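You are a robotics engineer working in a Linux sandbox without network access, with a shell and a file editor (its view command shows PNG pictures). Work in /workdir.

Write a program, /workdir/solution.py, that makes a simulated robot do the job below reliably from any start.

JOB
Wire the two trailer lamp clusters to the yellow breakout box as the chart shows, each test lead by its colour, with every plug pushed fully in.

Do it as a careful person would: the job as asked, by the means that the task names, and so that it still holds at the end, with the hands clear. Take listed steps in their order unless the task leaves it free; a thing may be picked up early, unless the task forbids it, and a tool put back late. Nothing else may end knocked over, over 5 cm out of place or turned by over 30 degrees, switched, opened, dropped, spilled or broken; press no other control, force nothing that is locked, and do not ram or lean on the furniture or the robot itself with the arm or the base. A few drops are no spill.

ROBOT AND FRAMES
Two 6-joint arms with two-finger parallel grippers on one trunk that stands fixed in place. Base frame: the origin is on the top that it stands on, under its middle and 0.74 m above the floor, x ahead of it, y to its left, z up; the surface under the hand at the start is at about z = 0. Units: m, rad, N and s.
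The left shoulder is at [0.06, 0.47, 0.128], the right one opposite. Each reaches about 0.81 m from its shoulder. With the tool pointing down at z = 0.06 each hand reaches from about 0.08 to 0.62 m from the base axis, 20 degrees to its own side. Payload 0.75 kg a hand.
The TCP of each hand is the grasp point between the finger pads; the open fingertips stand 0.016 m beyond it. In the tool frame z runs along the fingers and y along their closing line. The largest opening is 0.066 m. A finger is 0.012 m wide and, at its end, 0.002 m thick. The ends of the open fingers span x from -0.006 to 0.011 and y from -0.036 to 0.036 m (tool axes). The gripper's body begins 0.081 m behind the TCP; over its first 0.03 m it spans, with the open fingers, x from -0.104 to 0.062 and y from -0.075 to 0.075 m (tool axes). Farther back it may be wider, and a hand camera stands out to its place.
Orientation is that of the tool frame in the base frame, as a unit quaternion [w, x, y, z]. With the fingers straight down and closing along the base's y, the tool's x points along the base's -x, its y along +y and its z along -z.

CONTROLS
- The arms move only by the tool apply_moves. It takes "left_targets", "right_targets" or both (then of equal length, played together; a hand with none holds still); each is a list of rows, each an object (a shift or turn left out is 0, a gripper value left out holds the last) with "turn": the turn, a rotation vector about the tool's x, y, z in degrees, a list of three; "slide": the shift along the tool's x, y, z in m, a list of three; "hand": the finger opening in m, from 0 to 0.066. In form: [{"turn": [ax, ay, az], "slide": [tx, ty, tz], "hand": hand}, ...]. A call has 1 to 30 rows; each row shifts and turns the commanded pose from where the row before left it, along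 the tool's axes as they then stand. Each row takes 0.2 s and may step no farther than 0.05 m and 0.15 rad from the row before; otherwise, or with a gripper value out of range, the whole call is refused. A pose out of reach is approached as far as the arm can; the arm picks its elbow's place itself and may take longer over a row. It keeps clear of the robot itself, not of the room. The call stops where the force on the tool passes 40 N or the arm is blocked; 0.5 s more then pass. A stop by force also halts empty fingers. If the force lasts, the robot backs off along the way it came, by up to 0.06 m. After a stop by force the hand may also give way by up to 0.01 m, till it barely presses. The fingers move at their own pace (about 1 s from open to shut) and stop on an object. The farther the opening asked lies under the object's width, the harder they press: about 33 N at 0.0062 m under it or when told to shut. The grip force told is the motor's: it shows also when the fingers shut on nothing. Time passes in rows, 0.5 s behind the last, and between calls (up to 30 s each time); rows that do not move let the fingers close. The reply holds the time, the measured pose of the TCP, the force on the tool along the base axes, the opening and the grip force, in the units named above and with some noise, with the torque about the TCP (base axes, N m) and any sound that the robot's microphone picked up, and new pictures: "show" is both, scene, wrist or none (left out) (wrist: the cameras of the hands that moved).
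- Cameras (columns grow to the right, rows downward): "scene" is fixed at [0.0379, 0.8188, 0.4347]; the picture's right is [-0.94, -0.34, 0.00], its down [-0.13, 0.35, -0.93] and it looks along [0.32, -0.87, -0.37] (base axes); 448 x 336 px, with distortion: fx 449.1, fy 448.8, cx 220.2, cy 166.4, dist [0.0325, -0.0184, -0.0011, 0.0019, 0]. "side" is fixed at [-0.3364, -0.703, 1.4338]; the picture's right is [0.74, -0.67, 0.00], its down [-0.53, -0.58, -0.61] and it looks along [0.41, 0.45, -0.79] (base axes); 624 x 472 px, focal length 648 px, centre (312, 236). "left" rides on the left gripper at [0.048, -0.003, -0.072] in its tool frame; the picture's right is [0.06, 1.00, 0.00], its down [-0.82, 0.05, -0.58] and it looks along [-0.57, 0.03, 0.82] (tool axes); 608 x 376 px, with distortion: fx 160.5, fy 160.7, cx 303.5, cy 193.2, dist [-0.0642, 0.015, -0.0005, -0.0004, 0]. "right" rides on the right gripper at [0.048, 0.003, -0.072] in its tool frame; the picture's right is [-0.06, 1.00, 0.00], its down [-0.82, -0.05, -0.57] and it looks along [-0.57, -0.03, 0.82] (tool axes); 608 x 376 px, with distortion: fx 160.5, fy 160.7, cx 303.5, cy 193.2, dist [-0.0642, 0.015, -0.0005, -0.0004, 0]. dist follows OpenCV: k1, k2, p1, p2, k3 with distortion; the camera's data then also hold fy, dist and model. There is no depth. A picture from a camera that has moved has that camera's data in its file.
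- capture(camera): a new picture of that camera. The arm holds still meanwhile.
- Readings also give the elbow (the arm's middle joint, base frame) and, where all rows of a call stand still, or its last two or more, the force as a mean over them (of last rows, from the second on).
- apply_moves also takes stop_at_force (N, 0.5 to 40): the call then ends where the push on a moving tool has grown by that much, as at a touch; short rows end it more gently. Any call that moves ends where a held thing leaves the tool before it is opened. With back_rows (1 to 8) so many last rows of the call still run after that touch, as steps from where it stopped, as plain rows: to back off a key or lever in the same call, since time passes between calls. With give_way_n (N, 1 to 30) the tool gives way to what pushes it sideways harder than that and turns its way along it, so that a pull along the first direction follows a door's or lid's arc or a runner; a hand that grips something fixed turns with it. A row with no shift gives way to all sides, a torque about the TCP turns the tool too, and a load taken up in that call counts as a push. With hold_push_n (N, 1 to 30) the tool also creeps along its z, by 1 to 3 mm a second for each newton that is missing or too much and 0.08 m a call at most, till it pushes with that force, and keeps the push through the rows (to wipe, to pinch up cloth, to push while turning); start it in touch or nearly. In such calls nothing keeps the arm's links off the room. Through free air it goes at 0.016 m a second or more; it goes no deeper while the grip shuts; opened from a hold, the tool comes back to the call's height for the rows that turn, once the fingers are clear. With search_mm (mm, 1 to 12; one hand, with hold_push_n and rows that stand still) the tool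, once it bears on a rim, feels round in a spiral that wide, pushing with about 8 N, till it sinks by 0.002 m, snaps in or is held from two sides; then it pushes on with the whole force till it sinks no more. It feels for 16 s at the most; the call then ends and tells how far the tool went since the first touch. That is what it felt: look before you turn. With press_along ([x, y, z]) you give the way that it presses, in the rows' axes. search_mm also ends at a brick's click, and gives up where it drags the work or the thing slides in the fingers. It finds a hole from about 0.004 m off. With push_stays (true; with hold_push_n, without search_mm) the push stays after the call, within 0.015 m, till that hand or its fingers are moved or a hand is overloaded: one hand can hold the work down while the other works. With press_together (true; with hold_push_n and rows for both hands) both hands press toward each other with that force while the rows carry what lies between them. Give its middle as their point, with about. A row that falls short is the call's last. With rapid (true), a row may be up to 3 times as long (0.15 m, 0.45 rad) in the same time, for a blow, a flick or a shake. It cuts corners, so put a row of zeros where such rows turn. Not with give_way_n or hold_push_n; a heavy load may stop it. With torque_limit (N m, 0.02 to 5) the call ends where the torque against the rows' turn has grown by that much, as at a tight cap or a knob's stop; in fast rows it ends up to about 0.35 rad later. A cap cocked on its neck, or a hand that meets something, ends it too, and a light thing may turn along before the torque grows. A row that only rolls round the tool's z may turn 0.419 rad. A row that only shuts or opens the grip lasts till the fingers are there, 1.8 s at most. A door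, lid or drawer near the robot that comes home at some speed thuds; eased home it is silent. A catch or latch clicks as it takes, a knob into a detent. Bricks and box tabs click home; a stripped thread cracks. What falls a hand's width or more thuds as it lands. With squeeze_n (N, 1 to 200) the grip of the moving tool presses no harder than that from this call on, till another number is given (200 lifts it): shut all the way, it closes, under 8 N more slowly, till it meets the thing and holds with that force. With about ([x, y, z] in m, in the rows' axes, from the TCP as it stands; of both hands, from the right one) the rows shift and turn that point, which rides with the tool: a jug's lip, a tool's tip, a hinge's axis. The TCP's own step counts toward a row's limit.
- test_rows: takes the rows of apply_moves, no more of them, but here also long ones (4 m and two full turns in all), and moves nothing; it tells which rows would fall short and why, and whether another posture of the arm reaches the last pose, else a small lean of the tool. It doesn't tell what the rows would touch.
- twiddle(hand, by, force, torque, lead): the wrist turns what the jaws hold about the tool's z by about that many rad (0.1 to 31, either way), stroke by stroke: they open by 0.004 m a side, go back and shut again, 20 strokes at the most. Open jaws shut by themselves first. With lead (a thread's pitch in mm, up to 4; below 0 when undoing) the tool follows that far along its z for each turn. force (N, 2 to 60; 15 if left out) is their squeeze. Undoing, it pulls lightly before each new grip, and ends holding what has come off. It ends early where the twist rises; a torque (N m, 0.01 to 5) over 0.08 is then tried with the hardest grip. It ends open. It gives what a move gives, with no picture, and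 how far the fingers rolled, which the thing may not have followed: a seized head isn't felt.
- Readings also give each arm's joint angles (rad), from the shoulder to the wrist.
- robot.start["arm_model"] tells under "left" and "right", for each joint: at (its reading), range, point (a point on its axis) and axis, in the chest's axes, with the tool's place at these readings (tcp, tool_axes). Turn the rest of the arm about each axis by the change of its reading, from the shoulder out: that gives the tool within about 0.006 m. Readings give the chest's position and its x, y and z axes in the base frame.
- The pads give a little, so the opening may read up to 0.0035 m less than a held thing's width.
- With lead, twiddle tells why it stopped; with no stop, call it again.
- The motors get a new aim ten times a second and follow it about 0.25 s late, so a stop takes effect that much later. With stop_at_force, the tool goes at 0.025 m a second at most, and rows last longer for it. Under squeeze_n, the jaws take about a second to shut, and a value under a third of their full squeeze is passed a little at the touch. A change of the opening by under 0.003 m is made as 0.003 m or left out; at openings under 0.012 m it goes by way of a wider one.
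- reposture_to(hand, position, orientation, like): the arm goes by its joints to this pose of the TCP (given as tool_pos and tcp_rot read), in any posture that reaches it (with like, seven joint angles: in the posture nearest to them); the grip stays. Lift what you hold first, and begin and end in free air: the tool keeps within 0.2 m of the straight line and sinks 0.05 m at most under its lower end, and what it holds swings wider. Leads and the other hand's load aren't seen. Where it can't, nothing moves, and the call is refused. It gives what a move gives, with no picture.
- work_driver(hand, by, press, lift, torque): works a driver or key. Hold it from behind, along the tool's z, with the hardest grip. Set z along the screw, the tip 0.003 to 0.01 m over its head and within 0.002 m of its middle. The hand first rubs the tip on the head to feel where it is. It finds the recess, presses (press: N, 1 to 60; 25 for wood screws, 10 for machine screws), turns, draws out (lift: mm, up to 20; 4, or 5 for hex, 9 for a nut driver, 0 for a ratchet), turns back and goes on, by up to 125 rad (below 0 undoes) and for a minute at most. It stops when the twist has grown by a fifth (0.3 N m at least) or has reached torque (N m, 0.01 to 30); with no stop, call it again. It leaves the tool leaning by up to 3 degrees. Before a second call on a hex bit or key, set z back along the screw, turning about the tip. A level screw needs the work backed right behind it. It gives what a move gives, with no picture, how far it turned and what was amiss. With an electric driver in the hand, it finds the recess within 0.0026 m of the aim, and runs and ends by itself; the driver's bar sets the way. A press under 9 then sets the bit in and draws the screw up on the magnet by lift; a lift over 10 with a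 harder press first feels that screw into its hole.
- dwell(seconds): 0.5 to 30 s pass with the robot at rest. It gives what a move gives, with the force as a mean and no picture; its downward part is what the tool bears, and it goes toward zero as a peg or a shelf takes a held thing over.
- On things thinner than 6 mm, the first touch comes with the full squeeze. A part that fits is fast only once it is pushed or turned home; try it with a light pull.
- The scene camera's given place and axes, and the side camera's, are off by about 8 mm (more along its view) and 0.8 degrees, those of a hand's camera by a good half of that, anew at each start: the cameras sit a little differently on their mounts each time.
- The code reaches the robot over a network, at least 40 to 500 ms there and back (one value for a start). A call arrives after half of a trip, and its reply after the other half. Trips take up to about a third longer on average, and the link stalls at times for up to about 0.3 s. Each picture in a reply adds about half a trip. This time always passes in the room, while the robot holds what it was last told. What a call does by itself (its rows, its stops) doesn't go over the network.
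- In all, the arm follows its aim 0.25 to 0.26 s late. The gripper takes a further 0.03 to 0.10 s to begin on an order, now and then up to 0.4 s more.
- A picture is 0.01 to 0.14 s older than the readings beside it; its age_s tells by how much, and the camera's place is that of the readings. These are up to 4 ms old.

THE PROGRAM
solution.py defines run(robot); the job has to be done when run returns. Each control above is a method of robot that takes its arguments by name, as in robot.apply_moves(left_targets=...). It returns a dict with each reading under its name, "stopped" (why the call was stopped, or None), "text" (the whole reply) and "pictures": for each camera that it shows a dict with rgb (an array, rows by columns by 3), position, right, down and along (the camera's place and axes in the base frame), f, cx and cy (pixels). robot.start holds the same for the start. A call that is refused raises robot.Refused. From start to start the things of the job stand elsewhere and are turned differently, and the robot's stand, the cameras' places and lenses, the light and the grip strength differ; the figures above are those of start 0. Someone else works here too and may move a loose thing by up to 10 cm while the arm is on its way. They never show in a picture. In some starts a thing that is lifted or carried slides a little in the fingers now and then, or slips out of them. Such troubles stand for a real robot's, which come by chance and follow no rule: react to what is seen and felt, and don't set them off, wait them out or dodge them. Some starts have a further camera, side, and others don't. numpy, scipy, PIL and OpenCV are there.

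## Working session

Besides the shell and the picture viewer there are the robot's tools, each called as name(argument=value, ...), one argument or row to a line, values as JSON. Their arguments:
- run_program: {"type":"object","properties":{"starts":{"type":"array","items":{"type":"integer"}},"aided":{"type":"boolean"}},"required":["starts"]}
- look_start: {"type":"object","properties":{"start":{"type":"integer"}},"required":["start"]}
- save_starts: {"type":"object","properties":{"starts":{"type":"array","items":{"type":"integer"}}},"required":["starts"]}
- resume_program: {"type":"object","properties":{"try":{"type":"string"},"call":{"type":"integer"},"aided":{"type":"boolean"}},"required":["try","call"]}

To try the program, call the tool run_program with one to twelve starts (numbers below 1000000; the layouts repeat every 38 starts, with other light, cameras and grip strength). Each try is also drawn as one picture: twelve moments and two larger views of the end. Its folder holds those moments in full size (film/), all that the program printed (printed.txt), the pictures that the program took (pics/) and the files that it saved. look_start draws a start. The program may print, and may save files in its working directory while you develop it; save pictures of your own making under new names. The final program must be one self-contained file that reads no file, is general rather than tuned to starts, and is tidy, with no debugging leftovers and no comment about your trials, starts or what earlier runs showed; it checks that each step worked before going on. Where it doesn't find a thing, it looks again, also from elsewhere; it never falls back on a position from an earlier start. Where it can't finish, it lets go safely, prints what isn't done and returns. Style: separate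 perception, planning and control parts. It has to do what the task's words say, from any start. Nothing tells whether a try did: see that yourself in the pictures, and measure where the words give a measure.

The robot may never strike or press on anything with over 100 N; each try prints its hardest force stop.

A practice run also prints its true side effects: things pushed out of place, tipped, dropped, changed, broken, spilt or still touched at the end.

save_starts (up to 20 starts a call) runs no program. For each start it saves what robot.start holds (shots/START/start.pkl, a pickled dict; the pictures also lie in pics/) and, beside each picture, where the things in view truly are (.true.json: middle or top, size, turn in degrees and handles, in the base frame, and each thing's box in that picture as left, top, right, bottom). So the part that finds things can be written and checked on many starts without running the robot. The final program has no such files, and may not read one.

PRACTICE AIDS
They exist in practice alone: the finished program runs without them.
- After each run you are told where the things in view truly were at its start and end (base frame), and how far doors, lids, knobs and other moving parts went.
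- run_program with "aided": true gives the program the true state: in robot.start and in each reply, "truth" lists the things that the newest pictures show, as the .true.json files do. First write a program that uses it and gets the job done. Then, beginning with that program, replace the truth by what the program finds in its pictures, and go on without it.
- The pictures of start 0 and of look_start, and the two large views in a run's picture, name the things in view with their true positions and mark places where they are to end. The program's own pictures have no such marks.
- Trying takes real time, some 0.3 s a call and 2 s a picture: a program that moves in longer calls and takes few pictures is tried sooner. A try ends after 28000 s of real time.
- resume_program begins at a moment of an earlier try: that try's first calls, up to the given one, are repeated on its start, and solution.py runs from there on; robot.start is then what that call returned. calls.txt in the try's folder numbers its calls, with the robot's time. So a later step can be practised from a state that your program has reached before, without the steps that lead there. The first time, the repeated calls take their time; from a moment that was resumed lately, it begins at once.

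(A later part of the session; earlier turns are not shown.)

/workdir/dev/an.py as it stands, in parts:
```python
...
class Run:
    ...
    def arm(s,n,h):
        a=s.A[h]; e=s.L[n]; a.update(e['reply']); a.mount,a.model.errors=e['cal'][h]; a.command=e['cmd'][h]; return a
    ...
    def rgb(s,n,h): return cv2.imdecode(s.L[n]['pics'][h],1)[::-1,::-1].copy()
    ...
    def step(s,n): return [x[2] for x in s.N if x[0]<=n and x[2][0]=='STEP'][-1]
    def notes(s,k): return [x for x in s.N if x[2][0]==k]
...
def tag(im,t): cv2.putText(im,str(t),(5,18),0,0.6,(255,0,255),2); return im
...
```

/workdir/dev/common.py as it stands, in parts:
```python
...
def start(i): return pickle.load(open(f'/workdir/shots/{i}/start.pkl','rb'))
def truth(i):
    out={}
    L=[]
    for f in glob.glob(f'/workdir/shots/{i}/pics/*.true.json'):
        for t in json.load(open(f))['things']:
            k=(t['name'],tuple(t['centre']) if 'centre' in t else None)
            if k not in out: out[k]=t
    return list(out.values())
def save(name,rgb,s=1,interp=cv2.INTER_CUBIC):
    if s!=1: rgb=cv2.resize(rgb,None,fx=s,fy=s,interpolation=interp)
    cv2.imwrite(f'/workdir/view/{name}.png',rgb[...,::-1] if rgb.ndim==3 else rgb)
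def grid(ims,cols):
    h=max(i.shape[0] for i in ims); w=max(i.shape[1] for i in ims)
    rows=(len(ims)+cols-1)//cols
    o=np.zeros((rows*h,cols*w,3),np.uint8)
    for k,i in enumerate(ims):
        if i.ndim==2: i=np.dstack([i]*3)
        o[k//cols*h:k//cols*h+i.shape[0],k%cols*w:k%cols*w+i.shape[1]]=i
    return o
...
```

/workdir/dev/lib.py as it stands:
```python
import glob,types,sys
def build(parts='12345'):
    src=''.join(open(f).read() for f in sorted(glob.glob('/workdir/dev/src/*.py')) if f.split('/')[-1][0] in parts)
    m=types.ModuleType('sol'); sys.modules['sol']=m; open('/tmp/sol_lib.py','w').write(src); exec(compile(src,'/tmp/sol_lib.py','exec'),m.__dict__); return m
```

```bash
cd /workdir/dev; cat src/8_job.py; cat hooks.py; cat xh.py; cat an.py
```

```text
# ======================================================================================
# The work
# ======================================================================================

CARRY_HEIGHT = 0.095


def note(*words):
    pass


class Job:
    def __init__(self, robot):
        self.rig, self.scene = Rig(robot), Scene()
        self.arms = self.rig.arms
        self.planner = Planner(self.scene, self.arms)

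    # ---- Getting to know the cameras and the room

    def calibrate_cameras(self):
        for arm in self.arms:
            self.rig.anchor(arm, pose(tilted(0), [0.24, 0.24 * arm.side, 0.22]))
        shots = {arm: [] for arm in self.arms}
        for opening in (WIDE_OPEN, NARROW_OPEN):
            self.rig.move({arm: [pose(tilted(-25 * DEG), [0.22, 0.025 + 0.225 * arm.side, 0.12])] for arm in self.arms}, opening=opening)
            self.rig.drive({arm: [] for arm in self.arms}, look=True)
            for arm in self.arms:
                shots[arm].append((arm.opening, arm.view.rgb))
        for arm in self.arms:
            arm.mount, agreement = fit_mount(arm.lens, arm.mount, shots[arm])
            note("mount", arm.name, agreement)

    def sightings_in(self, view, reach):
        return [s for unit in self.scene.units.values()
                for s in sight_marks(view, unit, inverse(view.camera) @ unit.frame, reach, self.scene.seated)]

    def survey(self):
        units = self.scene.units
        self.rig.move({arm: [pose(tilted(45 * DEG), [0.29, 0.035 + 0.13 * arm.side, 0.15])] for arm in self.arms},
                      opening=WIDE_OPEN, look=True)
        sightings = []
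        for arm in self.arms:
            for unit in (units["box"], units[arm.name]):
                score, in_camera = search_face(arm.view, unit, rolls=(-6, -3, 0, 3, 6), rise=40)
                frame = arm.view.camera @ in_camera
                unit.frame = flat(*frame[:2, 3])
                seen = sight_marks(arm.view, unit, in_camera, 8, least=0.6)
                note("search", arm.name, unit.name, score, len(seen), frame[:3, 3])
                sightings += seen
        calibrate(sightings)
        views = [arm.view for arm in self.arms]
        for targets in ((("left", 0.0), ("box", -0.08)), (("box", 0.05), ("right", 0.0))):
            goals = [units[name].frame @ pose(tilted(45 * DEG), [-0.085, offset, 0.115]) for name, offset in targets]
            if goals[1][1, 3] > 0.03:
                goals[1][1, 3] = 0.03
            self.rig.move({arm: [goal] for arm, goal in zip(self.arms, goals)}, look=True)
            views += [arm.view for arm in self.arms]
        for reach in (12, 4):
            sightings = [s for view in views for s in self.sightings_in(view, reach)]
            calibrate(sightings)
        errors = [np.linalg.norm(s.view.project(apply(s.unit.frame, s.point)) - s.pixel) for s in sightings]
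        note("calibrated", len(sightings), np.median(errors), [(*u.frame[:2, 3], heading(u.frame) / DEG) for u in units.values()])

    # ---- Looking at the bench

    def raised(self, arm):
        """The tool's pose drawn up to where it clears the plugs and cords."""
        tool = arm.tool
        return backed(tool, max(0.0, CARRY_HEIGHT - tool[2, 3]) / max(0.5, -tool[2, 2]))

    def parked(self, arm):
        return pose(tilted(5 * DEG), [0.24, 0.04 + 0.36 * arm.side, 0.24])

    def overview(self):
        scene = self.scene
        scene.benches, found = [], []
        for x, tilt, spread in ((0.29, 12, 0.16), (0.22, 0, 0.22), (0.31, 20, 0.11), (0.3, 10, 0.26)):
            self.rig.move({arm: [self.raised(arm), pose(tilted(tilt * DEG), [x, 0.045 + spread * arm.side, 0.2])] for arm in self.arms},
                          opening=WIDE_OPEN, look=True)
            for arm in self.arms:
                bench = BenchView(arm.view, scene.obstacles(3 * MM))
                scene.benches.append(bench)
                found += [plug for colour in CHART if scene.open_sockets(colour) for plug in bench.plugs(colour)]
            scene.plugs = [plug for colour in CHART
                           for plug in distinct([p for p in found if p.colour == colour])[:len(scene.open_sockets(colour))]]
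            if sum(plug.score > 0.62 for plug in scene.plugs) + len(scene.seated) == len(COLOUR_OF):
                break

    # ---- Picking and laying

    def hover(self, step):
        """Goes to just over a plug and finds it anew from there."""
        arm, plug = step.arm, step.plug
        paths = {other: [self.parked(other)] for other in self.arms if other is not arm}
        for _ in range(4):
            if not self.planner.can_grip(arm, plug.frame, step.tilt, step.twist):
                break
            above = backed(grip_on(plug.frame, step.tilt, step.twist), 0.06)
            paths[arm] = [backed(above, 0.03), above]
            self.rig.move(paths, look=True)
            paths = {}
            bench = BenchView(arm.view, self.scene.obstacles(3 * MM))
            seen = min(bench.plugs(plug.colour, plug.place), key=lambda p: np.linalg.norm(p.place - plug.place), default=None)
            if seen is None:
                break
            note("hover", seen.score, (seen.place - plug.place) / MM, wrap(heading(seen.frame) - heading(plug.frame)) / DEG)
            close = np.linalg.norm(seen.place - plug.place) < 12 * MM and abs(wrap(heading(seen.frame) - heading(plug.frame))) < 12 * DEG
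            plug = seen
            if close:
                return plug
        raise Mishap(f"the {plug.colour} plug was not where it could be gripped")

    def pick(self, step):
        """Grips a plug. Returns its pose in the tool's frame."""
        arm, plug = step.arm, self.hover(step)
        tool = grip_on(plug.frame, step.tilt, step.twist)
        self.rig.move({arm: [backed(tool, 0.03)]}, opening=NARROW_OPEN)
        heel = apply(tool, FINGER_HEEL)
        self.rig.steer(arm, FINGER_HEEL, [heel - back * MM * tool[:3, 2] for back in (16, 7, 0)])
        note("down", (apply(arm.tool, FINGER_HEEL) - heel) / MM)
        self.rig.set_opening(arm, 0.0, look=True)
        held = inverse(arm.tool) @ plug.frame
        note("grip", arm.opening, held[:3, 3] / MM)
        if not 10 * MM < arm.opening < 13.3 * MM:
            raise Mishap(f"the grip on the {plug.colour} plug is not clean")
        along = held[:3, 0] * [1, 0, 1] / np.linalg.norm(held[[0, 2], 0])
        across = np.array([0, np.sign(held[1, 1]), 0])
        return pose(np.c_[along, across, np.cross(along, across)], held[:3, 3] * [1, 0, 1])

    def lay(self, step, held):
        arm = step.arm
        tool = moved(step.goal @ inverse(held), [0, 0, 1.5 * MM])
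        over = moved(tool, [0, 0, CARRY_HEIGHT - tool[2, 3]])
        self.rig.move({arm: [self.raised(arm), over, moved(tool, [0, 0, 0.02])]})
        self.rig.steer(arm, np.zeros(3), [tool[:3, 3] + [0, 0, 8 * MM], tool[:3, 3]])
        self.rig.set_opening(arm, NARROW_OPEN)

    # ---- Seating

    def check_hold(self, arm, colour, held):
        """Looks at the held plug against the bench. Returns its pose in the tool's frame."""
        bench = BenchView(arm.view, [])
        shift = front_edge_shift(arm.view, bench.all_codes, colour, held)
        note("hold", arm.opening, None if shift is None else shift / MM)
        if arm.opening < 10 * MM or shift is None:
            raise Mishap(f"the {colour} plug is no longer held well")
        return moved(held, shift)

    def locate(self, arm, unit, frame, reach, spread):
        sightings = sight_marks(arm.view, unit, inverse(arm.view.camera) @ frame, reach, self.scene.seated)
        if not sightings:
            return frame, []
        found, agreed = fit_unit(sightings, frame, spread)
        note("locate", len(sightings), len(agreed), (found - frame)[:3, 3] / MM, (heading(found) - heading(frame)) / DEG)
        return found, agreed

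    def push_home(self, arm, tip, frame, hole):
        push = Push(self.rig, arm, tip, frame[:3, 0])
        gap = (hole - push.start) @ push.direction
        self.rig.heard = ""
        force, trace = 2.0, []
        push.press(force, gap + MM)
        while "snap" not in self.rig.heard:
            depth = push.advance - gap
            trace.append(f"{force:.0f}:{depth / MM:.1f}")
            if (force > 9 and depth < 3 * MM) or force > 32 or depth > PIN + 5 * MM:
                break
            before = push.advance
            push.press(force)
            if push.advance - before < 1.5 * MM:
                force += 2
        note("push", " ".join(trace), "end", force, (push.advance - gap) / MM, self.rig.heard)
        push.press(0.0)
        return push.advance - gap

    def seat(self, step, held):
        arm, colour = step.arm, step.plug.colour
        unit, label = self.scene.units[step.socket[0]], step.socket[1]
        held = self.check_hold(arm, colour, held)
        path = [self.raised(arm)]
        for offset in np.array([(0, 0), (0, 0), (0, 2.5), (0, -2.5), (2.5, 0), (-2.5, 0)]) * MM:
            ahead = unit.frame @ pose(place=unit.sockets[label] * [1, 1, 0])
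            self.rig.move({arm: path + [ahead @ pose(tilted(5 * DEG), [-0.14, 0, 0.1])]}, look=True)
            held = self.check_hold(arm, colour, held)
            self.rig.move({arm: [ahead @ pose(tilted(45 * DEG), [-0.085, 0, 0.115])]}, look=True)
            frame, agreed = self.locate(arm, unit, unit.frame, 10, [0.01, 0.01, 0.002, 0.05])
            if len(agreed) < 3:
                raise Mishap(f"the {unit.name} unit was not found")
            unit.frame = flat(*frame[:2, 3], heading(frame))
            tip = apply(held, PIN_TIP)
            way = frame[:3, :3] @ [1, 0, -0.2]
            touching = frame @ pose(place=unit.sockets[label] - PIN_TIP) @ inverse(held)
            self.rig.move({arm: [moved(touching, -0.05 * way), moved(touching, -0.02 * way)]}, look=True)
            frame, _ = self.locate(arm, unit, frame, 5, [0.001, 0.002, 0.002, 0.002])
            hole = apply(frame, unit.sockets[label] + [0, *offset])
            self.rig.steer(arm, tip, [hole - back * MM * way for back in (12, 7, 4, 1)])
            note("aim", (apply(arm.tool, tip) - hole + MM * way) / MM, np.round(arm.tool @ held, 3)[1:3, 0] / DEG)
            depth = self.push_home(arm, tip, frame, hole)
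            if "snap" in self.rig.heard:
                self.rig.set_opening(arm, NARROW_OPEN)
                self.scene.seated.add(step.socket)
                return
            if depth > 3 * MM:
                raise Mishap(f"the {colour} plug did not go fully in")
            path = [moved(arm.tool, -0.04 * way)]
        raise Mishap(f"the {colour} plug did not find its socket")

    def let_go(self, arm):
        self.rig.set_opening(arm, NARROW_OPEN)

    def work(self):
        self.calibrate_cameras()
        self.survey()
        current = None
        for _ in range(22):
            if len(self.scene.seated) == len(COLOUR_OF):
                break
            self.overview()
            step = self.planner.next_step(current)
            if step is None:
                break
            current = step.plug.colour
            note("STEP", current, step.arm.name, step.socket, step.plug.place, heading(step.plug.frame) / DEG, step.goal[:2, 3], step.cost)
            try:
                held = self.pick(step)
                if step.socket:
                    self.seat(step, held)
                else:
                    self.lay(step, held)
            except Mishap as mishap:
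                note("MISHAP", mishap)
                self.let_go(step.arm)
            self.rig.move({step.arm: [self.raised(step.arm)]})
        self.rig.move({arm: [self.raised(arm), self.parked(arm)] for arm in self.arms})


def run(robot):
    Job(robot).work()


# ---- dev hooks
import pickle as _pk, time as _time
_LOG=[]; _NOTES=[]; _N=[0]; _JOB=[None]; _T=[0]
def _fmt(w):
    if isinstance(w,(float,np.floating)): return '%.3g'%w
    if isinstance(w,(np.ndarray,list,tuple)): return '('+','.join(_fmt(x) for x in w)+')'
    return str(w)
def note(*words):
    _NOTES.append((_N[0],_T[0],[str(w) if isinstance(w,Exception) else w for w in words])); open('notes.txt','a').write('%d t%.0f '%(_N[0],_T[0])+' '.join(_fmt(w) for w in words)+'\n')
class _Spy:
    def __init__(s,r): s._r=r; s.start=r.start; s.Refused=r.Refused; _LOG.append(dict(name='start',reply=r.start))
    def __getattr__(s,name):
        def call(**kw):
            r=getattr(s._r,name)(**kw); _N[0]+=1; _T[0]=r.get('time_s',_T[0])
            e=dict(name=name,n=_N[0],kw={k:v for k,v in kw.items() if not k.endswith('targets')},reply={k:v for k,v in r.items() if k!='pictures'})
            e['pics']={c:cv2.imencode('.png',p['rgb'])[1] for c,p in r.get('pictures',{}).items()}
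            j=_JOB[0]
            if j: e['cmd']={a.name:a.command.copy() for a in j.arms}; e['units']={n:u.frame for n,u in j.scene.units.items()}; e['seated']=set(j.scene.seated); e['cal']={a.name:(a.mount,a.model.errors) for a in j.arms}
            _LOG.append(e)
            if r.get('heard') and 'snap' not in str(r['heard']): note('HEARD',r['heard'])
            if r.get('stopped'): note('STOPPED',r['stopped'])
            return r
        return call
_init=Job.__init__
def _init2(s,robot): _init(s,robot); _JOB[0]=s
Job.__init__=_init2
_run=run
def run(robot):
    t=_time.process_time()
    try: _run(_Spy(robot))
    finally:
        _pk.dump((_LOG,_NOTES),open('log2.pkl','wb'))
        c=lambda k:sum(n[2][0]==k for n in _NOTES)
        print('seated',len(_JOB[0].scene.seated),'steps',c('STEP'),'pushes',c('push'),'mishaps',c('MISHAP'),'calls',_N[0],'t',_T[0],'cpu %.0f'%(_time.process_time()-t))
def restore(robot,name,n):
    L,N=_pk.load(open(f'/workdir/runs/{name}/log2.pkl','rb')); e=[x for x in L if x.get('n')==n][0]; now=robot.start; robot.start=L[0].get('first',L[0]['reply'])
    if not robot.start['pictures']: robot.start=_pk.load(open('/workdir/runs/015_start2/log2.pkl','rb'))[0][0]['reply']
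    job=Job(robot); _N[0]=n; _LOG[0]['first']=robot.start
    for a in job.arms: a.update(now); a.mount,a.model.errors=e['cal'][a.name]; a.command=e['cmd'][a.name]
    for k,u in job.scene.units.items(): u.frame=e['units'][k]
    job.scene.seated=set(e['seated']); return job
def truth(*names): return [(t['name'][:3],np.round(np.array(t['centre'])*1e3).tolist(),t['yaw'],t['tilt']) for t in _LOG[-1]['reply'].get('truth',[]) if t['name'].split()[0] in names and t['name'].endswith('plug') and t['centre'][2]>0.02]
class Exp:
    def __init__(s,robot,run,n,h,unit,cols):
        np.set_printoptions(precision=1,suppress=True,linewidth=200)
        s.job=restore(robot,run,n); s.rig=s.job.rig; s.arm=s.job.arms[h]; s.fr=s.job.scene.units[unit].frame; s.d,s.y,s.z=s.fr[:3,:3].T; s.cols=cols
        s.tip=apply(inverse(grip_on(np.eye(4),30*DEG)),PIN_TIP); s.T0=s.arm.tool; s.C0=s.arm.command; s.p0=apply(s.T0,s.tip); s.lever=s.p0-s.T0[:3,3]
    def cmd(s,F,spin=np.zeros(3),lead=0):
        g=s.arm.model.give(s.arm.joints,F,s.lever); adv=(apply(s.arm.tool,s.tip)-s.p0)@s.d; piv=s.lever-0.005*s.d
        return moved(s.C0,s.d*(adv+lead)+g[:3]-np.cross(spin,piv),g[3:]+spin)
    def tell(s,name,look):
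        r=_LOG[-1]['reply']; arm=s.arm
        print(name,(apply(arm.tool,s.tip)-s.p0)*1e3,np.array(r[arm.name+'_force']).round(),s.rig.heard,' '.join('%s %d %d %d y%d t%d;'%(a,*b,c+90,d) for a,b,c,d in truth(*s.cols)[:2]) if look else '')
    def go(s,name,cs,look=False,**k):
        s.rig.drive({s.arm:cs},look=look,**k); s.tell(name,look)
    def rapid(s,name,cs,**k):
        rows=[]
        for c in cs:
            C=s.arm.command; rows.append({'slide':(C[:3,:3].T@(c-C)[:3,3]).tolist(),'turn':(Rotation.from_matrix(C[:3,:3].T@c[:3,:3]).as_rotvec()/DEG).tolist()}); s.arm.command=c
        try: s.rig.take(s.rig.robot.apply_moves(show='wrist',rapid=True,**{s.arm.name+'_targets':rows},**k),[s.arm])
        except Mishap as m: print(m)
        s.tell(name,True)
    def twist(s,F,rolls,fix=np.zeros(3)):
        arm=s.arm; g=arm.model.give(arm.joints,F*s.d,s.lever); adv=(apply(arm.tool,s.tip)-s.p0)@s.d
        r0=arm.model.reading_for(s.T0,arm.joints); lead=(s.C0-r0)[:3,3]; ls=Rotation.from_matrix(s.C0[:3,:3]@r0[:3,:3].T).as_rotvec(); out=[]
        for a in rolls:
            R=turn(s.d*a*DEG)@turn(-s.y*1.2*DEG)@s.T0[:3,:3]; goal=pose(R,s.p0+adv*s.d+fix-R@s.tip)
            out.append(moved(moved(arm.model.reading_for(goal,arm.joints),lead,ls),g[:3],g[3:]))
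        return out
from common import *
import lib,types,sys
S=lib.build('1234567'); from sol import *
np.set_printoptions(precision=1,suppress=True,linewidth=200)
class Run:
    def __init__(s,name):
        s.L,s.N=pickle.load(open(f'/workdir/runs/{name}/log2.pkl','rb')); s.st=s.L[0]['reply']; s.A={h:Arm(s.st,h) for h in('left','right')}
    def arm(s,n,h):
        a=s.A[h]; e=s.L[n]; a.update(e['reply']); a.mount,a.model.errors=e['cal'][h]; a.command=e['cmd'][h]; return a
    def view(s,n,h): return View(s.arm(n,h),cv2.imdecode(s.L[n]['pics'][h],1))
    def rgb(s,n,h): return cv2.imdecode(s.L[n]['pics'][h],1)[::-1,::-1].copy()
    def scene(s,n):
        sc=Scene(); sc.seated=s.L[n]['seated']
        for k,u in sc.units.items(): u.frame=s.L[n]['units'][k]
        return sc
    def truth(s,n,name): return [t for t in s.L[n]['reply'].get('truth',[]) if t['name']==name]
    def step(s,n): return [x[2] for x in s.N if x[0]<=n and x[2][0]=='STEP'][-1]
    def notes(s,k): return [x for x in s.N if x[2][0]==k]
def rv(A,B): return Rotation.from_matrix(A[:3,:3]@B[:3,:3].T).as_rotvec()/DEG
def tag(im,t): cv2.putText(im,str(t),(5,18),0,0.6,(255,0,255),2); return im
def show(R,items,cols=2,box=None,z=1):
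    o=[]
    for n,h in items:
        im=R.rgb(n,h)
        if box: im=im[box[1]:box[3],box[0]:box[2]]
        o.append(tag(cv2.resize(im,None,fx=z,fy=z,interpolation=cv2.INTER_CUBIC),f'{n}{h[0]}'))
    save('a',grid(o,cols))
```

```bash
cd /workdir; ls; ls runs | tail -20; ls runs/015_start2 | head; ls shots | head -50 | tr '\n' ' '; cat dev/common.py dev/lib.py; cat dev/a2.py; cat runs/015_start2/notes.txt | head -120
```

```text
dev
pics
runs
shots
solution.py
start0
view
013_start9
014_start2
014_start20
014_start9
015_start2
015_start20
015_start9
016_start2
017_start2
018_start2
019_start2
020_start2
021_start2
022_start2
023_start2
024_start2
025_start2
026_start2
027_start2
028_start2
calls.txt
film
film.png
log2.pkl
notes.txt
pics
printed.txt
solution.py
0 1 10 11 12 13 14 15 16 17 18 19 2 20 21 22 23 24 25 26 27 28 29 3 30 31 32 33 34 35 36 37 4 5 6 7 8 9 import pickle, json, numpy as np, cv2, glob, os
def start(i): return pickle.load(open(f'/workdir/shots/{i}/start.pkl','rb'))
def truth(i):
    out={}
    L=[]
    for f in glob.glob(f'/workdir/shots/{i}/pics/*.true.json'):
        for t in json.load(open(f))['things']:
            k=(t['name'],tuple(t['centre']) if 'centre' in t else None)
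            if k not in out: out[k]=t
    return list(out.values())
def save(name,rgb,s=1,interp=cv2.INTER_CUBIC):
    if s!=1: rgb=cv2.resize(rgb,None,fx=s,fy=s,interpolation=interp)
    cv2.imwrite(f'/workdir/view/{name}.png',rgb[...,::-1] if rgb.ndim==3 else rgb)
def grid(ims,cols):
    h=max(i.shape[0] for i in ims); w=max(i.shape[1] for i in ims)
    rows=(len(ims)+cols-1)//cols
    o=np.zeros((rows*h,cols*w,3),np.uint8)
    for k,i in enumerate(ims):
        if i.ndim==2: i=np.dstack([i]*3)
        o[k//cols*h:k//cols*h+i.shape[0],k%cols*w:k%cols*w+i.shape[1]]=i
    return o
def load(run):
    d=glob.glob(f'/workdir/runs/{run:03d}_*')[0]
    return pickle.load(open(d+'/log.pkl','rb'))
def crop(L,i,c,x0,y0,w,h,s):
    im=L[i][2]['pictures'][c]['rgb']
    if c in('left','right'): im=im[::-1,::-1]
    im=cv2.resize(im[y0:y0+h,x0:x0+w],None,fx=s,fy=s,interpolation=cv2.INTER_CUBIC); cv2.putText(im,f'{i}{c}',(5,20),0,0.7,(255,0,255),2); return im
import glob,types,sys
def build(parts='12345'):
    src=''.join(open(f).read() for f in sorted(glob.glob('/workdir/dev/src/*.py')) if f.split('/')[-1][0] in parts)
    m=types.ModuleType('sol'); sys.modules['sol']=m; open('/tmp/sol_lib.py','w').write(src); exec(compile(src,'/tmp/sol_lib.py','exec'),m.__dict__); return m
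from an import *
for name in ('015_start2','015_start9','015_start20'):
  R=Run(name); print(name)
  for (n0,_,w),(n1,_,p) in zip(R.notes('aim'),R.notes('push')):
    st=R.step(n0); h=st[2]; col=st[1]
    n=max(k for k in range(n0) if R.L[k].get('pics')); a=R.arm(n,h); T=a.tool
    tr=[t for t in R.truth(n,col+' plug') if np.linalg.norm(np.array(t['centre'])-T[:3,3])<0.035]
    if not tr: print(n0,col,'no truth',p[-3:]); continue
    t=tr[0]; P=T@inverse(grip_on(np.eye(4),30*DEG))
    m=min(k for k in range(n1,len(R.L)) if R.L[k].get('pics') and any(np.linalg.norm(np.array(u['centre'])-t['centre'])<0.07 for u in R.truth(k,col+' plug'))) if 'snap' in p[-1] or p[-2]>15 else None
    after=[u for u in R.truth(m,col+' plug') if np.linalg.norm(np.array(u['centre'])-t['centre'])<0.07][0] if m else None
    seat=R.scene(n0).seat(st[3])
    print(n0,col,h[0],st[3][1],'held true yaw %d pitch %d'%(t['yaw']+90,t['tilt']-90),'est %.1f %.1f'%(heading(P)/DEG,P[2,0]/DEG),'true-est',(np.array(t['centre'])-P[:3,3])/MM,'| F',p[-3],'%.1f'%p[-2],p[-1],'| seat yaw %.1f'%(heading(seat)/DEG), (after['yaw']+90,after['tilt']-90,(np.array(after['centre'])-seat[:3,3])/MM) if after else '')
6 t8 mount left 0.912
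6 t8 mount right 0.941
7 t13 search left box 0.719 12 (0.44,0.0433,-0.0125)
7 t13 search left left 0.824 8 (0.44,0.259,-0.0211)
7 t13 search right box 0.761 12 (0.438,0.0507,-0.00584)
7 t13 search right right 0.841 7 (0.451,-0.158,-0.00292)
9 t24 calibrated 141 0.159 ((0.458,0.272,2.39),(0.435,0.0595,0.101),(0.444,-0.15,0.564))
10 t28 STEP black left (box,58L) (0.382,0.301) 38 (0.422,0.144) 3.24
11 t32 hover 0.868 (-2,1) 1
15 t36 down (-0.797,0.268,0.987)
16 t37 grip 0.0121 (2.48,-0.0397,13.9)
16 t37 hold 0.0121 (-0.414,0,-0.281)
17 t40 hold 0.0121 (2.64e-14,-0,1.81e-14)
18 t42 locate 10 10 (0.124,-0.329,0.203) -0.183
23 t47 aim (-0.0287,1.24,-0.739) (0.344,-1.15)
34 t56 push 2:0.4 4:0.4 6:0.5 6:2.6 6:4.6 6:6.9 8:7.6 10:8.8 12:9.5 12:11.8 end 14 13.2 snap
38 t62 STEP black left (left,TAIL) (0.353,0.343) 39 (0.445,0.271) -3
39 t66 hover 0.752 (-5,-2.5) 179
39 t66 MISHAP the black plug was not where it could be gripped
42 t70 STEP black left (left,TAIL) (0.352,0.342) 39 (0.445,0.271) -3
43 t74 hover 0.75 (-3.5,0) -180
43 t74 MISHAP the black plug was not where it could be gripped
46 t79 STEP black left (left,TAIL) (0.353,0.343) 39 (0.445,0.271) -3
47 t83 hover 0.755 (-4.5,-1.5) 179
47 t83 MISHAP the black plug was not where it could be gripped
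50 t88 STEP black left (left,TAIL) (0.353,0.343) 39 (0.445,0.271) -3
51 t92 hover 0.835 (-4,-1) 0
55 t96 down (-1.18,-0.109,1.08)
56 t97 grip 0.0121 (2.04,-0.938,14.1)
56 t97 hold 0.0121 (-0.413,0,-0.282)
57 t100 hold 0.0121 (0.0823,-0,0.0567)
58 t102 locate 6 6 (-0.0347,-0.0385,-0.144) 0.155
63 t107 aim (-0.308,-0.569,-0.13) (2.64,-1.09)
75 t117 push 2:2.1 4:2.6 6:3.1 8:3.5 10:4.3 10:7.2 12:8.3 14:8.7 16:9.1 18:9.5 20:10.2 end 20 13.2 snap
79 t122 STEP yellow left (left,TURN) (0.333,0.12) 3 (0.443,0.317) 2.4
80 t126 hover 0.813 (-2,1.5) -2
84 t130 down (-2.08,-1.18,2.28)
85 t131 grip 0.0121 (3.85,3.53,14.7)
85 t131 hold 0.0121 (-1.59,0,-1.05)
86 t134 hold 0.0121 (-0.248,0,-0.169)
87 t136 locate 4 4 (1.32,-0.756,-0.764) 0.529
88 t137 locate 2 2 (0.137,-0.058,1.59) -0.00143
92 t141 aim (1.31,0.307,0.124) (3.09,-1.2)
109 t155 push 2:1.8 4:2.0 6:2.6 8:3.6 10:4.1 12:4.7 14:5.7 14:7.7 16:7.9 18:8.7 20:8.8 22:9.6 22:11.5 22:13.7 22:15.4 22:17.0 22:21.4 end 22 21.4 
110 t156 MISHAP the yellow plug did not go fully in
116 t169 STEP yellow left (box,L) (0.337,0.077) -51 (0.422,0.11) -3
117 t173 hover 0.787 (0.5,0.5) 0
121 t177 down (0.367,-0.346,3.51)
122 t178 grip 0.0121 (5.63,6.29,14.7)
122 t178 hold 0.0121 (-0.253,0,-0.162)
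123 t182 hold 0.0121 (-0.252,0,-0.163)
124 t184 locate 9 9 (-0.351,0.458,-0.0994) 0.127
129 t189 aim (0.0712,1.01,-0.685) (0.401,-0.688)
142 t200 push 2:5.0 4:5.1 6:5.6 8:6.3 10:6.8 10:9.3 12:10.0 12:12.6 14:13.4 16:13.8 18:14.7 20:15.6 end 20 19.6 snap
149 t214 STEP green right (right,TURN) (0.365,-0.032) 0 (0.432,-0.196) 3.48
150 t218 hover 0.86 (-0.5,4.5) 2
154 t222 down (-0.0476,1.52,2.31)
155 t223 grip 0.0121 (3.33,-2.56,14.6)
155 t223 hold 0.0121 (-0.418,0,-0.274)
156 t226 hold 0.0121 (2.66e-14,-0,1.77e-14)
157 t228 locate 6 6 (1.32,0.304,-0.301) -0.312
158 t230 locate 1 1 (0.0526,0.441,0.545) 0.000559
162 t233 aim (-0.427,-1.65,-0.645) (0.229,-0.745)
175 t244 push 2:1.8 4:2.1 6:3.5 8:4.5 8:6.3 10:7.6 12:8.4 14:8.9 16:9.5 18:9.6 20:10.0 22:11.5 end 22 16.4 snap
182 t258 STEP green right (box,R) (0.364,0.018) 41 (0.422,0.00861) -3
183 t262 hover 0.847 (0,-1.5) -2
187 t266 down (-0.706,0.962,2.52)
188 t267 grip 0.0121 (4.15,-3.63,14.3)
188 t267 hold 0.0121 (-0.755,0,-0.49)
189 t270 hold 0.0121 (0.0834,-0,0.0552)
190 t272 locate 5 5 (0.303,0.545,0.25) -0.229
195 t278 aim (2.34,-1.27,0.723) (-0.516,-0.516)
206 t287 push 2:2.6 4:2.6 6:2.6 6:4.1 8:5.4 8:7.8 8:9.7 10:10.1 12:10.8 12:12.4 end 12 14.8 snap
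213 t301 STEP brown left None (0.378,0.202) -11 (0.32,0.02) 4.6
214 t304 hover 0.84 (-0.5,1) 0
218 t308 down (-0.817,-1.18,2.2)
219 t309 grip 0.0121 (4.57,4.1,14)
228 t326 STEP brown left (box,58R) (0.364,0.257) 79 (0.422,-0.0248) 0.92
229 t331 hover 0.867 (-2.5,-1.5) -1
233 t335 down (-0.00108,0.197,0.829)
234 t336 grip 0.0121 (2.44,-1.92,13.3)
234 t336 hold 0.0121 (-0.413,0,-0.282)
235 t340 hold 0.0121 (2.63e-14,-0,1.81e-14)
236 t342 locate 6 6 (-0.62,-1.41,0.892) -0.489
237 t343 locate 2 2 (0.283,0.352,-0.0613) 0.00539
241 t347 aim (-0.13,-0.177,-0.135) (-0.63,-0.917)
255 t358 push 2:2.4 4:2.6 6:2.9 6:4.9 8:5.0 8:6.6 8:8.4 10:8.7 12:9.6 14:10.0 16:10.2 16:12.8 16:15.6 end 16 18.7 snap
262 t372 STEP brown left None (0.324,-0.0155) -87 (0.275,-0.02) -1.29
263 t377 hover 0.861 (0,-3.5) 3
267 t381 down (0.87,0.0188,3.74)
268 t382 grip 0.0121 (6.09,-2.32,14.8)
277 t400 STEP brown right (right,TAIL) (0.254,-0.006) -73 (0.432,-0.15) 0
278 t405 hover 0.8 (5.5,-6) -1
282 t409 down (-3.33,4.77,2.97)
283 t410 grip 0.0121 (0.867,-1.19,16.5)
283 t410 hold 0.0121 (-0.996,0,-0.669)
284 t412 hold 0.0121 (-1.24,0,-0.85)
285 t413 MISHAP the right unit was not found
286 t414 HEARD thud
291 t426 STEP brown right (right,TAIL) (0.274,-0.022) -70 (0.432,-0.15) 0
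292 t431 hover 0.859 (4,-2) -1
296 t435 down (-2.79,3.72,2.58)
297 t436 grip 0.0121 (1.81,-1.32,15.9)
297 t436 hold 0.0121 (-1.5,0,-0.995)
298 t438 hold 0.0121 (0.0823,-0,0.0567)
299 t439 MISHAP the right unit was not found
305 t454 STEP brown right (right,TAIL) (0.273,-0.0125) -63 (0.432,-0.15) 0
306 t458 hover 0.765 (5,-4) -3
310 t462 down (-1.26,1.79,2.43)
311 t463 grip 0.016 (1.73,0.346,15.8)
311 t463 MISHAP the grip on the brown plug is not clean
317 t478 STEP brown right (right,TAIL) (0.273,-0.0135) -63 (0.432,-0.15) 0
318 t482 hover 0.799 (5,-3.5) -2
322 t486 down (-0.457,4.61,2.87)
323 t488 grip 0.0121 (0.0144,2.52,17.1)
323 t488 hold 0.0121 (-2.73,0,-1.85)
324 t491 hold 0.0121 (0.324,-0,0.234)
325 t493 locate 6 6 (1.31,-2.29,-0.313) 2.02
330 t498 aim (-0.665,1.5,0.108) (5.16,-0)
341 t508 push 2:3.8 2:5.4 4:6.3 6:7.2 6:8.8 6:10.7 8:11.8 10:12.5 12:13.2 14:14.5 end 14 16.5 snap
```

View /workdir/start0/pics/000_side.png

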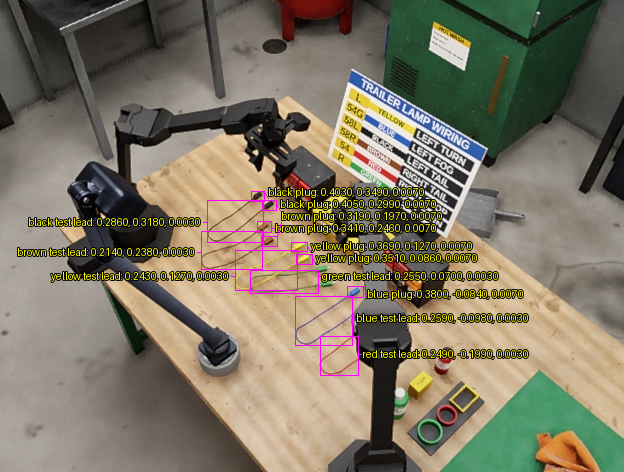

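```bash
cd /workdir/dev; cat > s1.py <<'E'
from common import *
P=[]
for i in range(38):
    T=truth(i); pl=[t for t in T if t['name'].endswith(' plug')]
    pl.sort(key=lambda t:-t['centre'][1])
    if i<38: print(i,' '.join('%s(%d,%d,%d)'%(t['name'][:3],t['centre'][0]*1e2,t['centre'][1]*1e2,((t['yaw']+90+180)%360)-180) for t in pl[::2]))
    P+=[(t['centre'][0],t['centre'][1],((t['yaw']+90+180)%360)-180) for t in pl]
P=np.array(P); print(np.percentile(P,[0,5,50,95,100],axis=0))
print(set(t['name'] for i in range(38) for t in truth(i)))
E
python s1.py
```

```text
0 bla(40,34,3) bro(34,24,3) yel(36,12,-8) blu(38,-8,-5) red(36,-18,-3)
1 bla(32,30,-14) bro(39,23,4) yel(33,12,15) blu(31,0,-12) red(37,-19,-20)
2 bla(36,34,38) bro(31,22,29) yel(33,11,2) blu(38,-6,1) red(33,-15,-5)
3 bla(36,31,-1) bro(33,22,22) yel(36,13,-2) blu(34,-7,25) red(39,-19,10)
4 bla(39,34,8) bro(40,25,-1) yel(37,11,14) blu(35,-7,-10) red(38,-16,-18)
5 bla(39,42,-23) bro(36,28,-30) yel(38,17,-7) blu(36,-2,-2) red(32,-14,25)
6 bla(36,36,-4) bro(38,22,-25) yel(35,13,2) blu(32,-5,-2) red(35,-17,-8)
7 bla(29,30,27) bro(39,23,14) yel(33,12,30) blu(35,-8,-9) red(38,-19,-5)
8 bla(40,37,-18) bro(35,22,-12) yel(34,12,-10) blu(32,-6,-9) blu(31,-12,-9)
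9 bla(33,32,25) bro(39,22,0) yel(39,13,-12) blu(37,-9,5) red(30,-15,-26)
10 bla(28,30,-12) bro(37,25,-19) yel(35,12,14) blu(39,-9,6) red(28,-14,0)
11 bla(38,32,-24) bro(39,23,1) yel(35,12,-19) blu(32,-7,-17) red(39,-19,-23)
12 bla(38,32,0) bro(32,15,-12) bro(30,10,-12) blu(34,-8,9) red(39,-22,2)
13 bla(38,31,4) bro(33,21,-24) yel(37,12,8) blu(35,-6,19) red(36,-18,-23)
14 bla(37,39,10) bro(36,28,11) yel(39,18,4) blu(34,-3,1) red(40,-16,-9)
15 bla(36,31,12) bro(34,20,8) yel(37,10,17) blu(38,-6,-14) red(38,-19,-5)
16 bla(38,32,-15) bro(34,22,11) yel(39,12,-20) blu(35,-8,12) red(40,-19,22)
17 bla(42,42,-12) bro(33,26,-18) yel(39,16,-11) blu(36,-2,19) red(32,-12,10)
18 bla(37,40,-5) bro(35,30,-1) yel(36,17,0) red(26,0,-4) red(26,-5,-4)
19 bla(38,36,19) bro(39,26,14) yel(36,17,7) blu(34,0,3) red(37,-17,4)
20 bla(30,29,0) bro(39,23,-5) yel(36,13,9) blu(35,-8,25) red(31,-18,24)
21 bla(36,31,-17) bro(37,18,-1) yel(33,7,32) blu(37,-14,-16) red(37,-26,-17)
22 bla(31,26,-7) bro(34,17,9) yel(40,6,-12) blu(36,-13,8) red(32,-25,40)
23 bla(34,33,-1) bro(37,22,-3) yel(38,12,-19) blu(32,-5,-27) red(38,-22,-1)
24 bla(39,30,2) bro(36,18,14) yel(35,8,19) blu(37,-13,11) red(39,-22,-17)
25 bla(34,30,-2) bro(34,18,-16) yel(35,9,6) blu(29,0,2) red(34,-25,34)
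26 bla(38,31,16) bro(36,19,15) yel(37,7,-10) blu(34,-12,-1) red(35,-25,-24)
27 bla(37,36,18) bro(35,20,22) yel(32,10,-3) blu(39,-7,4) red(39,-20,-7)
28 bla(40,23,-18) bro(39,14,14) yel(35,2,23) blu(37,-17,11) red(34,-30,-12)
29 bla(34,30,-4) bro(39,20,-2) yel(36,12,-3) blu(35,-8,17) red(38,-21,-12)
30 bla(28,30,12) bro(38,22,-1) yel(35,13,-19) blu(32,-7,-21) red(35,-15,5)
31 bla(35,33,-10) bro(38,22,-2) yel(37,13,25) blu(29,0,-1) red(37,-19,-2)
32 bla(35,44,-37) bro(33,34,2) yel(31,22,-7) blu(26,3,6) red(22,-5,8)
33 bla(39,30,-25) bro(40,22,-5) yel(33,12,15) blu(36,-6,28) red(28,-16,0)
34 bla(29,25,-10) bro(38,20,-17) yel(39,8,1) blu(30,-11,19) red(34,-21,10)
35 bla(34,32,-9) bro(31,20,-9) yel(39,12,10) blu(33,-6,-25) red(39,-23,25)
36 bro(39,22,-8) bro(38,17,-8) yel(39,10,-10) blu(36,-5,14) red(40,-17,-36)
37 bla(37,33,16) bro(38,22,3) yel(38,11,-3) blu(35,-6,16) red(39,-18,4)
[[ 2.2900e-01 -3.5300e-01 -3.7000e+01]
 [ 2.9600e-01 -2.4510e-01 -2.5000e+01]
 [ 3.6600e-01  8.9500e-02  0.0000e+00]
 [ 4.0105e-01  3.3515e-01  2.5000e+01]
 [ 4.2700e-01  4.4300e-01  1.0500e+02]]
{'red test lead', 'brown test lead', 'black test lead', 'red plug', 'brown plug', 'blue test lead', 'yellow plug', 'green test lead', 'blue plug', 'yellow test lead', 'black plug'}
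```

View /workdir/runs/015_start2/film.png

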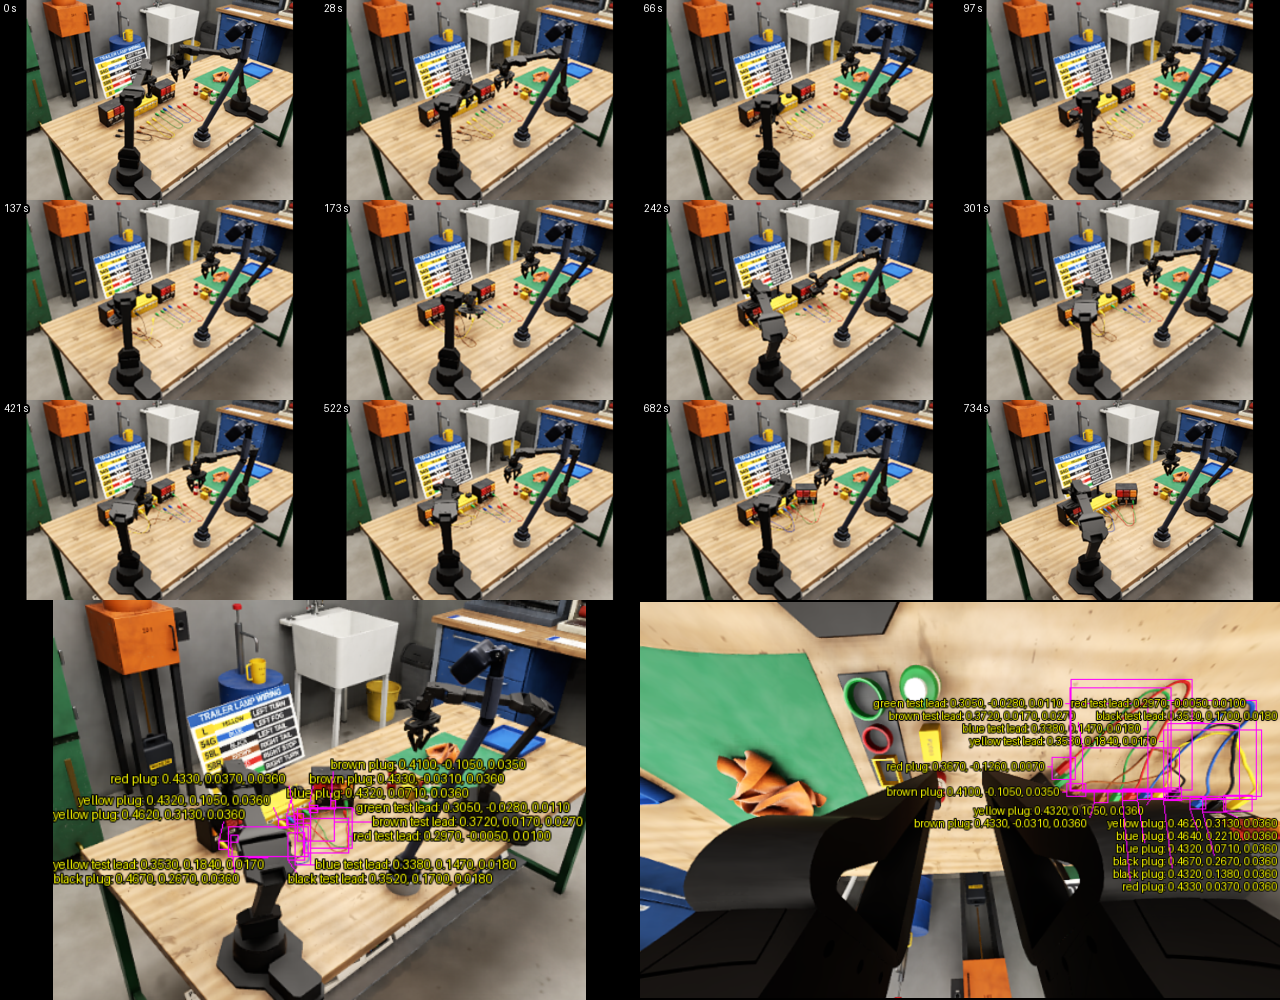

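```bash
cd /workdir/dev; cat > s2.py <<'E'
from common import *
o=[]
for i in (21,22,25,26,28,23,32,0,34):
    s=start(i); im=s['pictures']['right']['rgb'][::-1,::-1].copy()
    cv2.putText(im,str(i),(5,20),0,0.7,(255,0,255),2); o.append(im[120:,150:])
save('a',grid(o,3))
E
python s2.py
```

```text
(no output)
```

View /workdir/view/a.png

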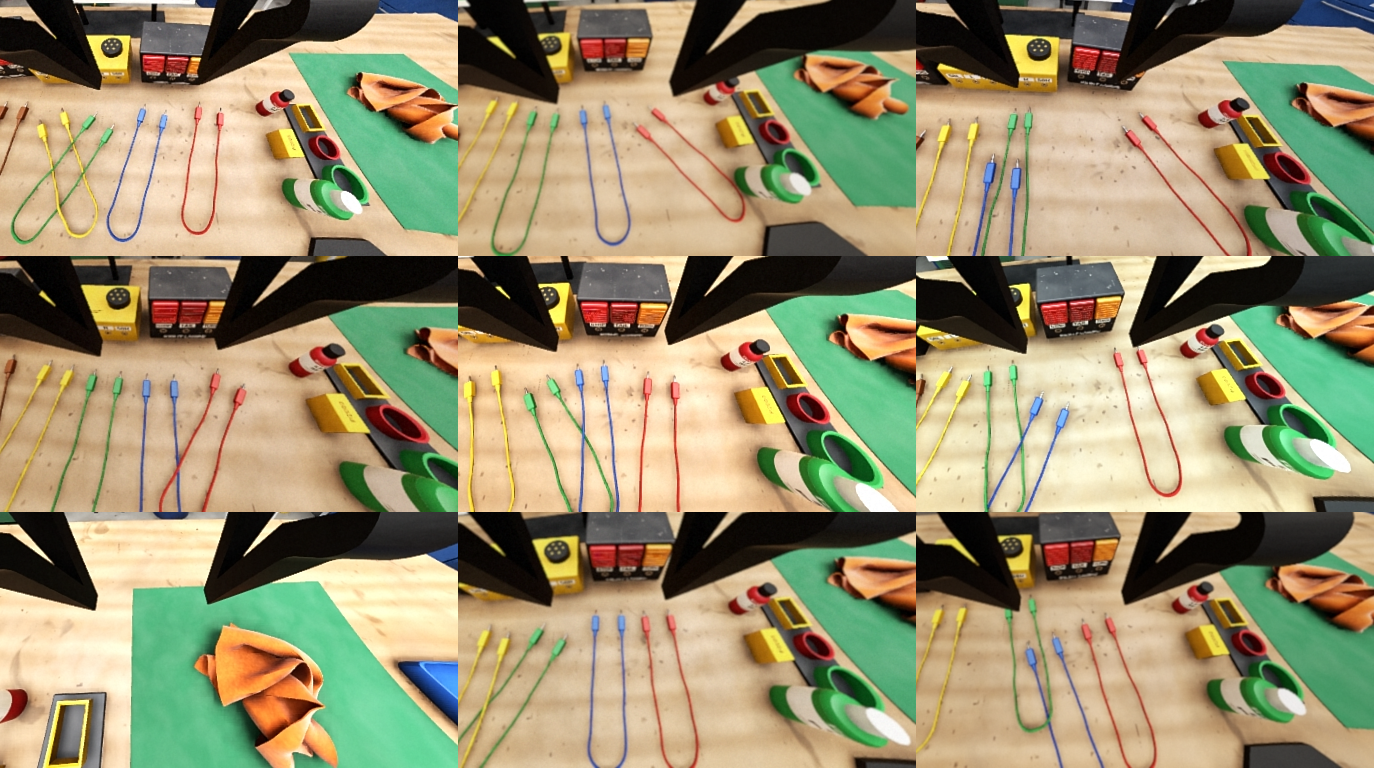

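```bash
cd /workdir/dev; cat > s3.py <<'E'
from an import *
items=[]
o=[]
for name in ('015_start2','015_start9','015_start20'):
  R=Run(name)
  for n,_,w in R.notes('hold')[:14]:
    st=R.step(n); h=st[2]
    if h not in R.L[n]['pics']: continue
    im=R.rgb(n,h)[110:300,235:375]; a=R.arm(n,h); T=a.tool
    tr=[t for t in R.truth(n,st[1]+' plug') if np.linalg.norm(np.array(t['centre'])-T[:3,3])<0.04]
    im=cv2.resize(im,None,fx=1.3,fy=1.3,interpolation=cv2.INTER_CUBIC)
    o.append(tag(im,f'{n} '+('%.1f'%(w[2][0]) if w[2] is not None else '-')))
save('a',grid(o[:32],8))
E
python s3.py
```

```text
(no output)
```

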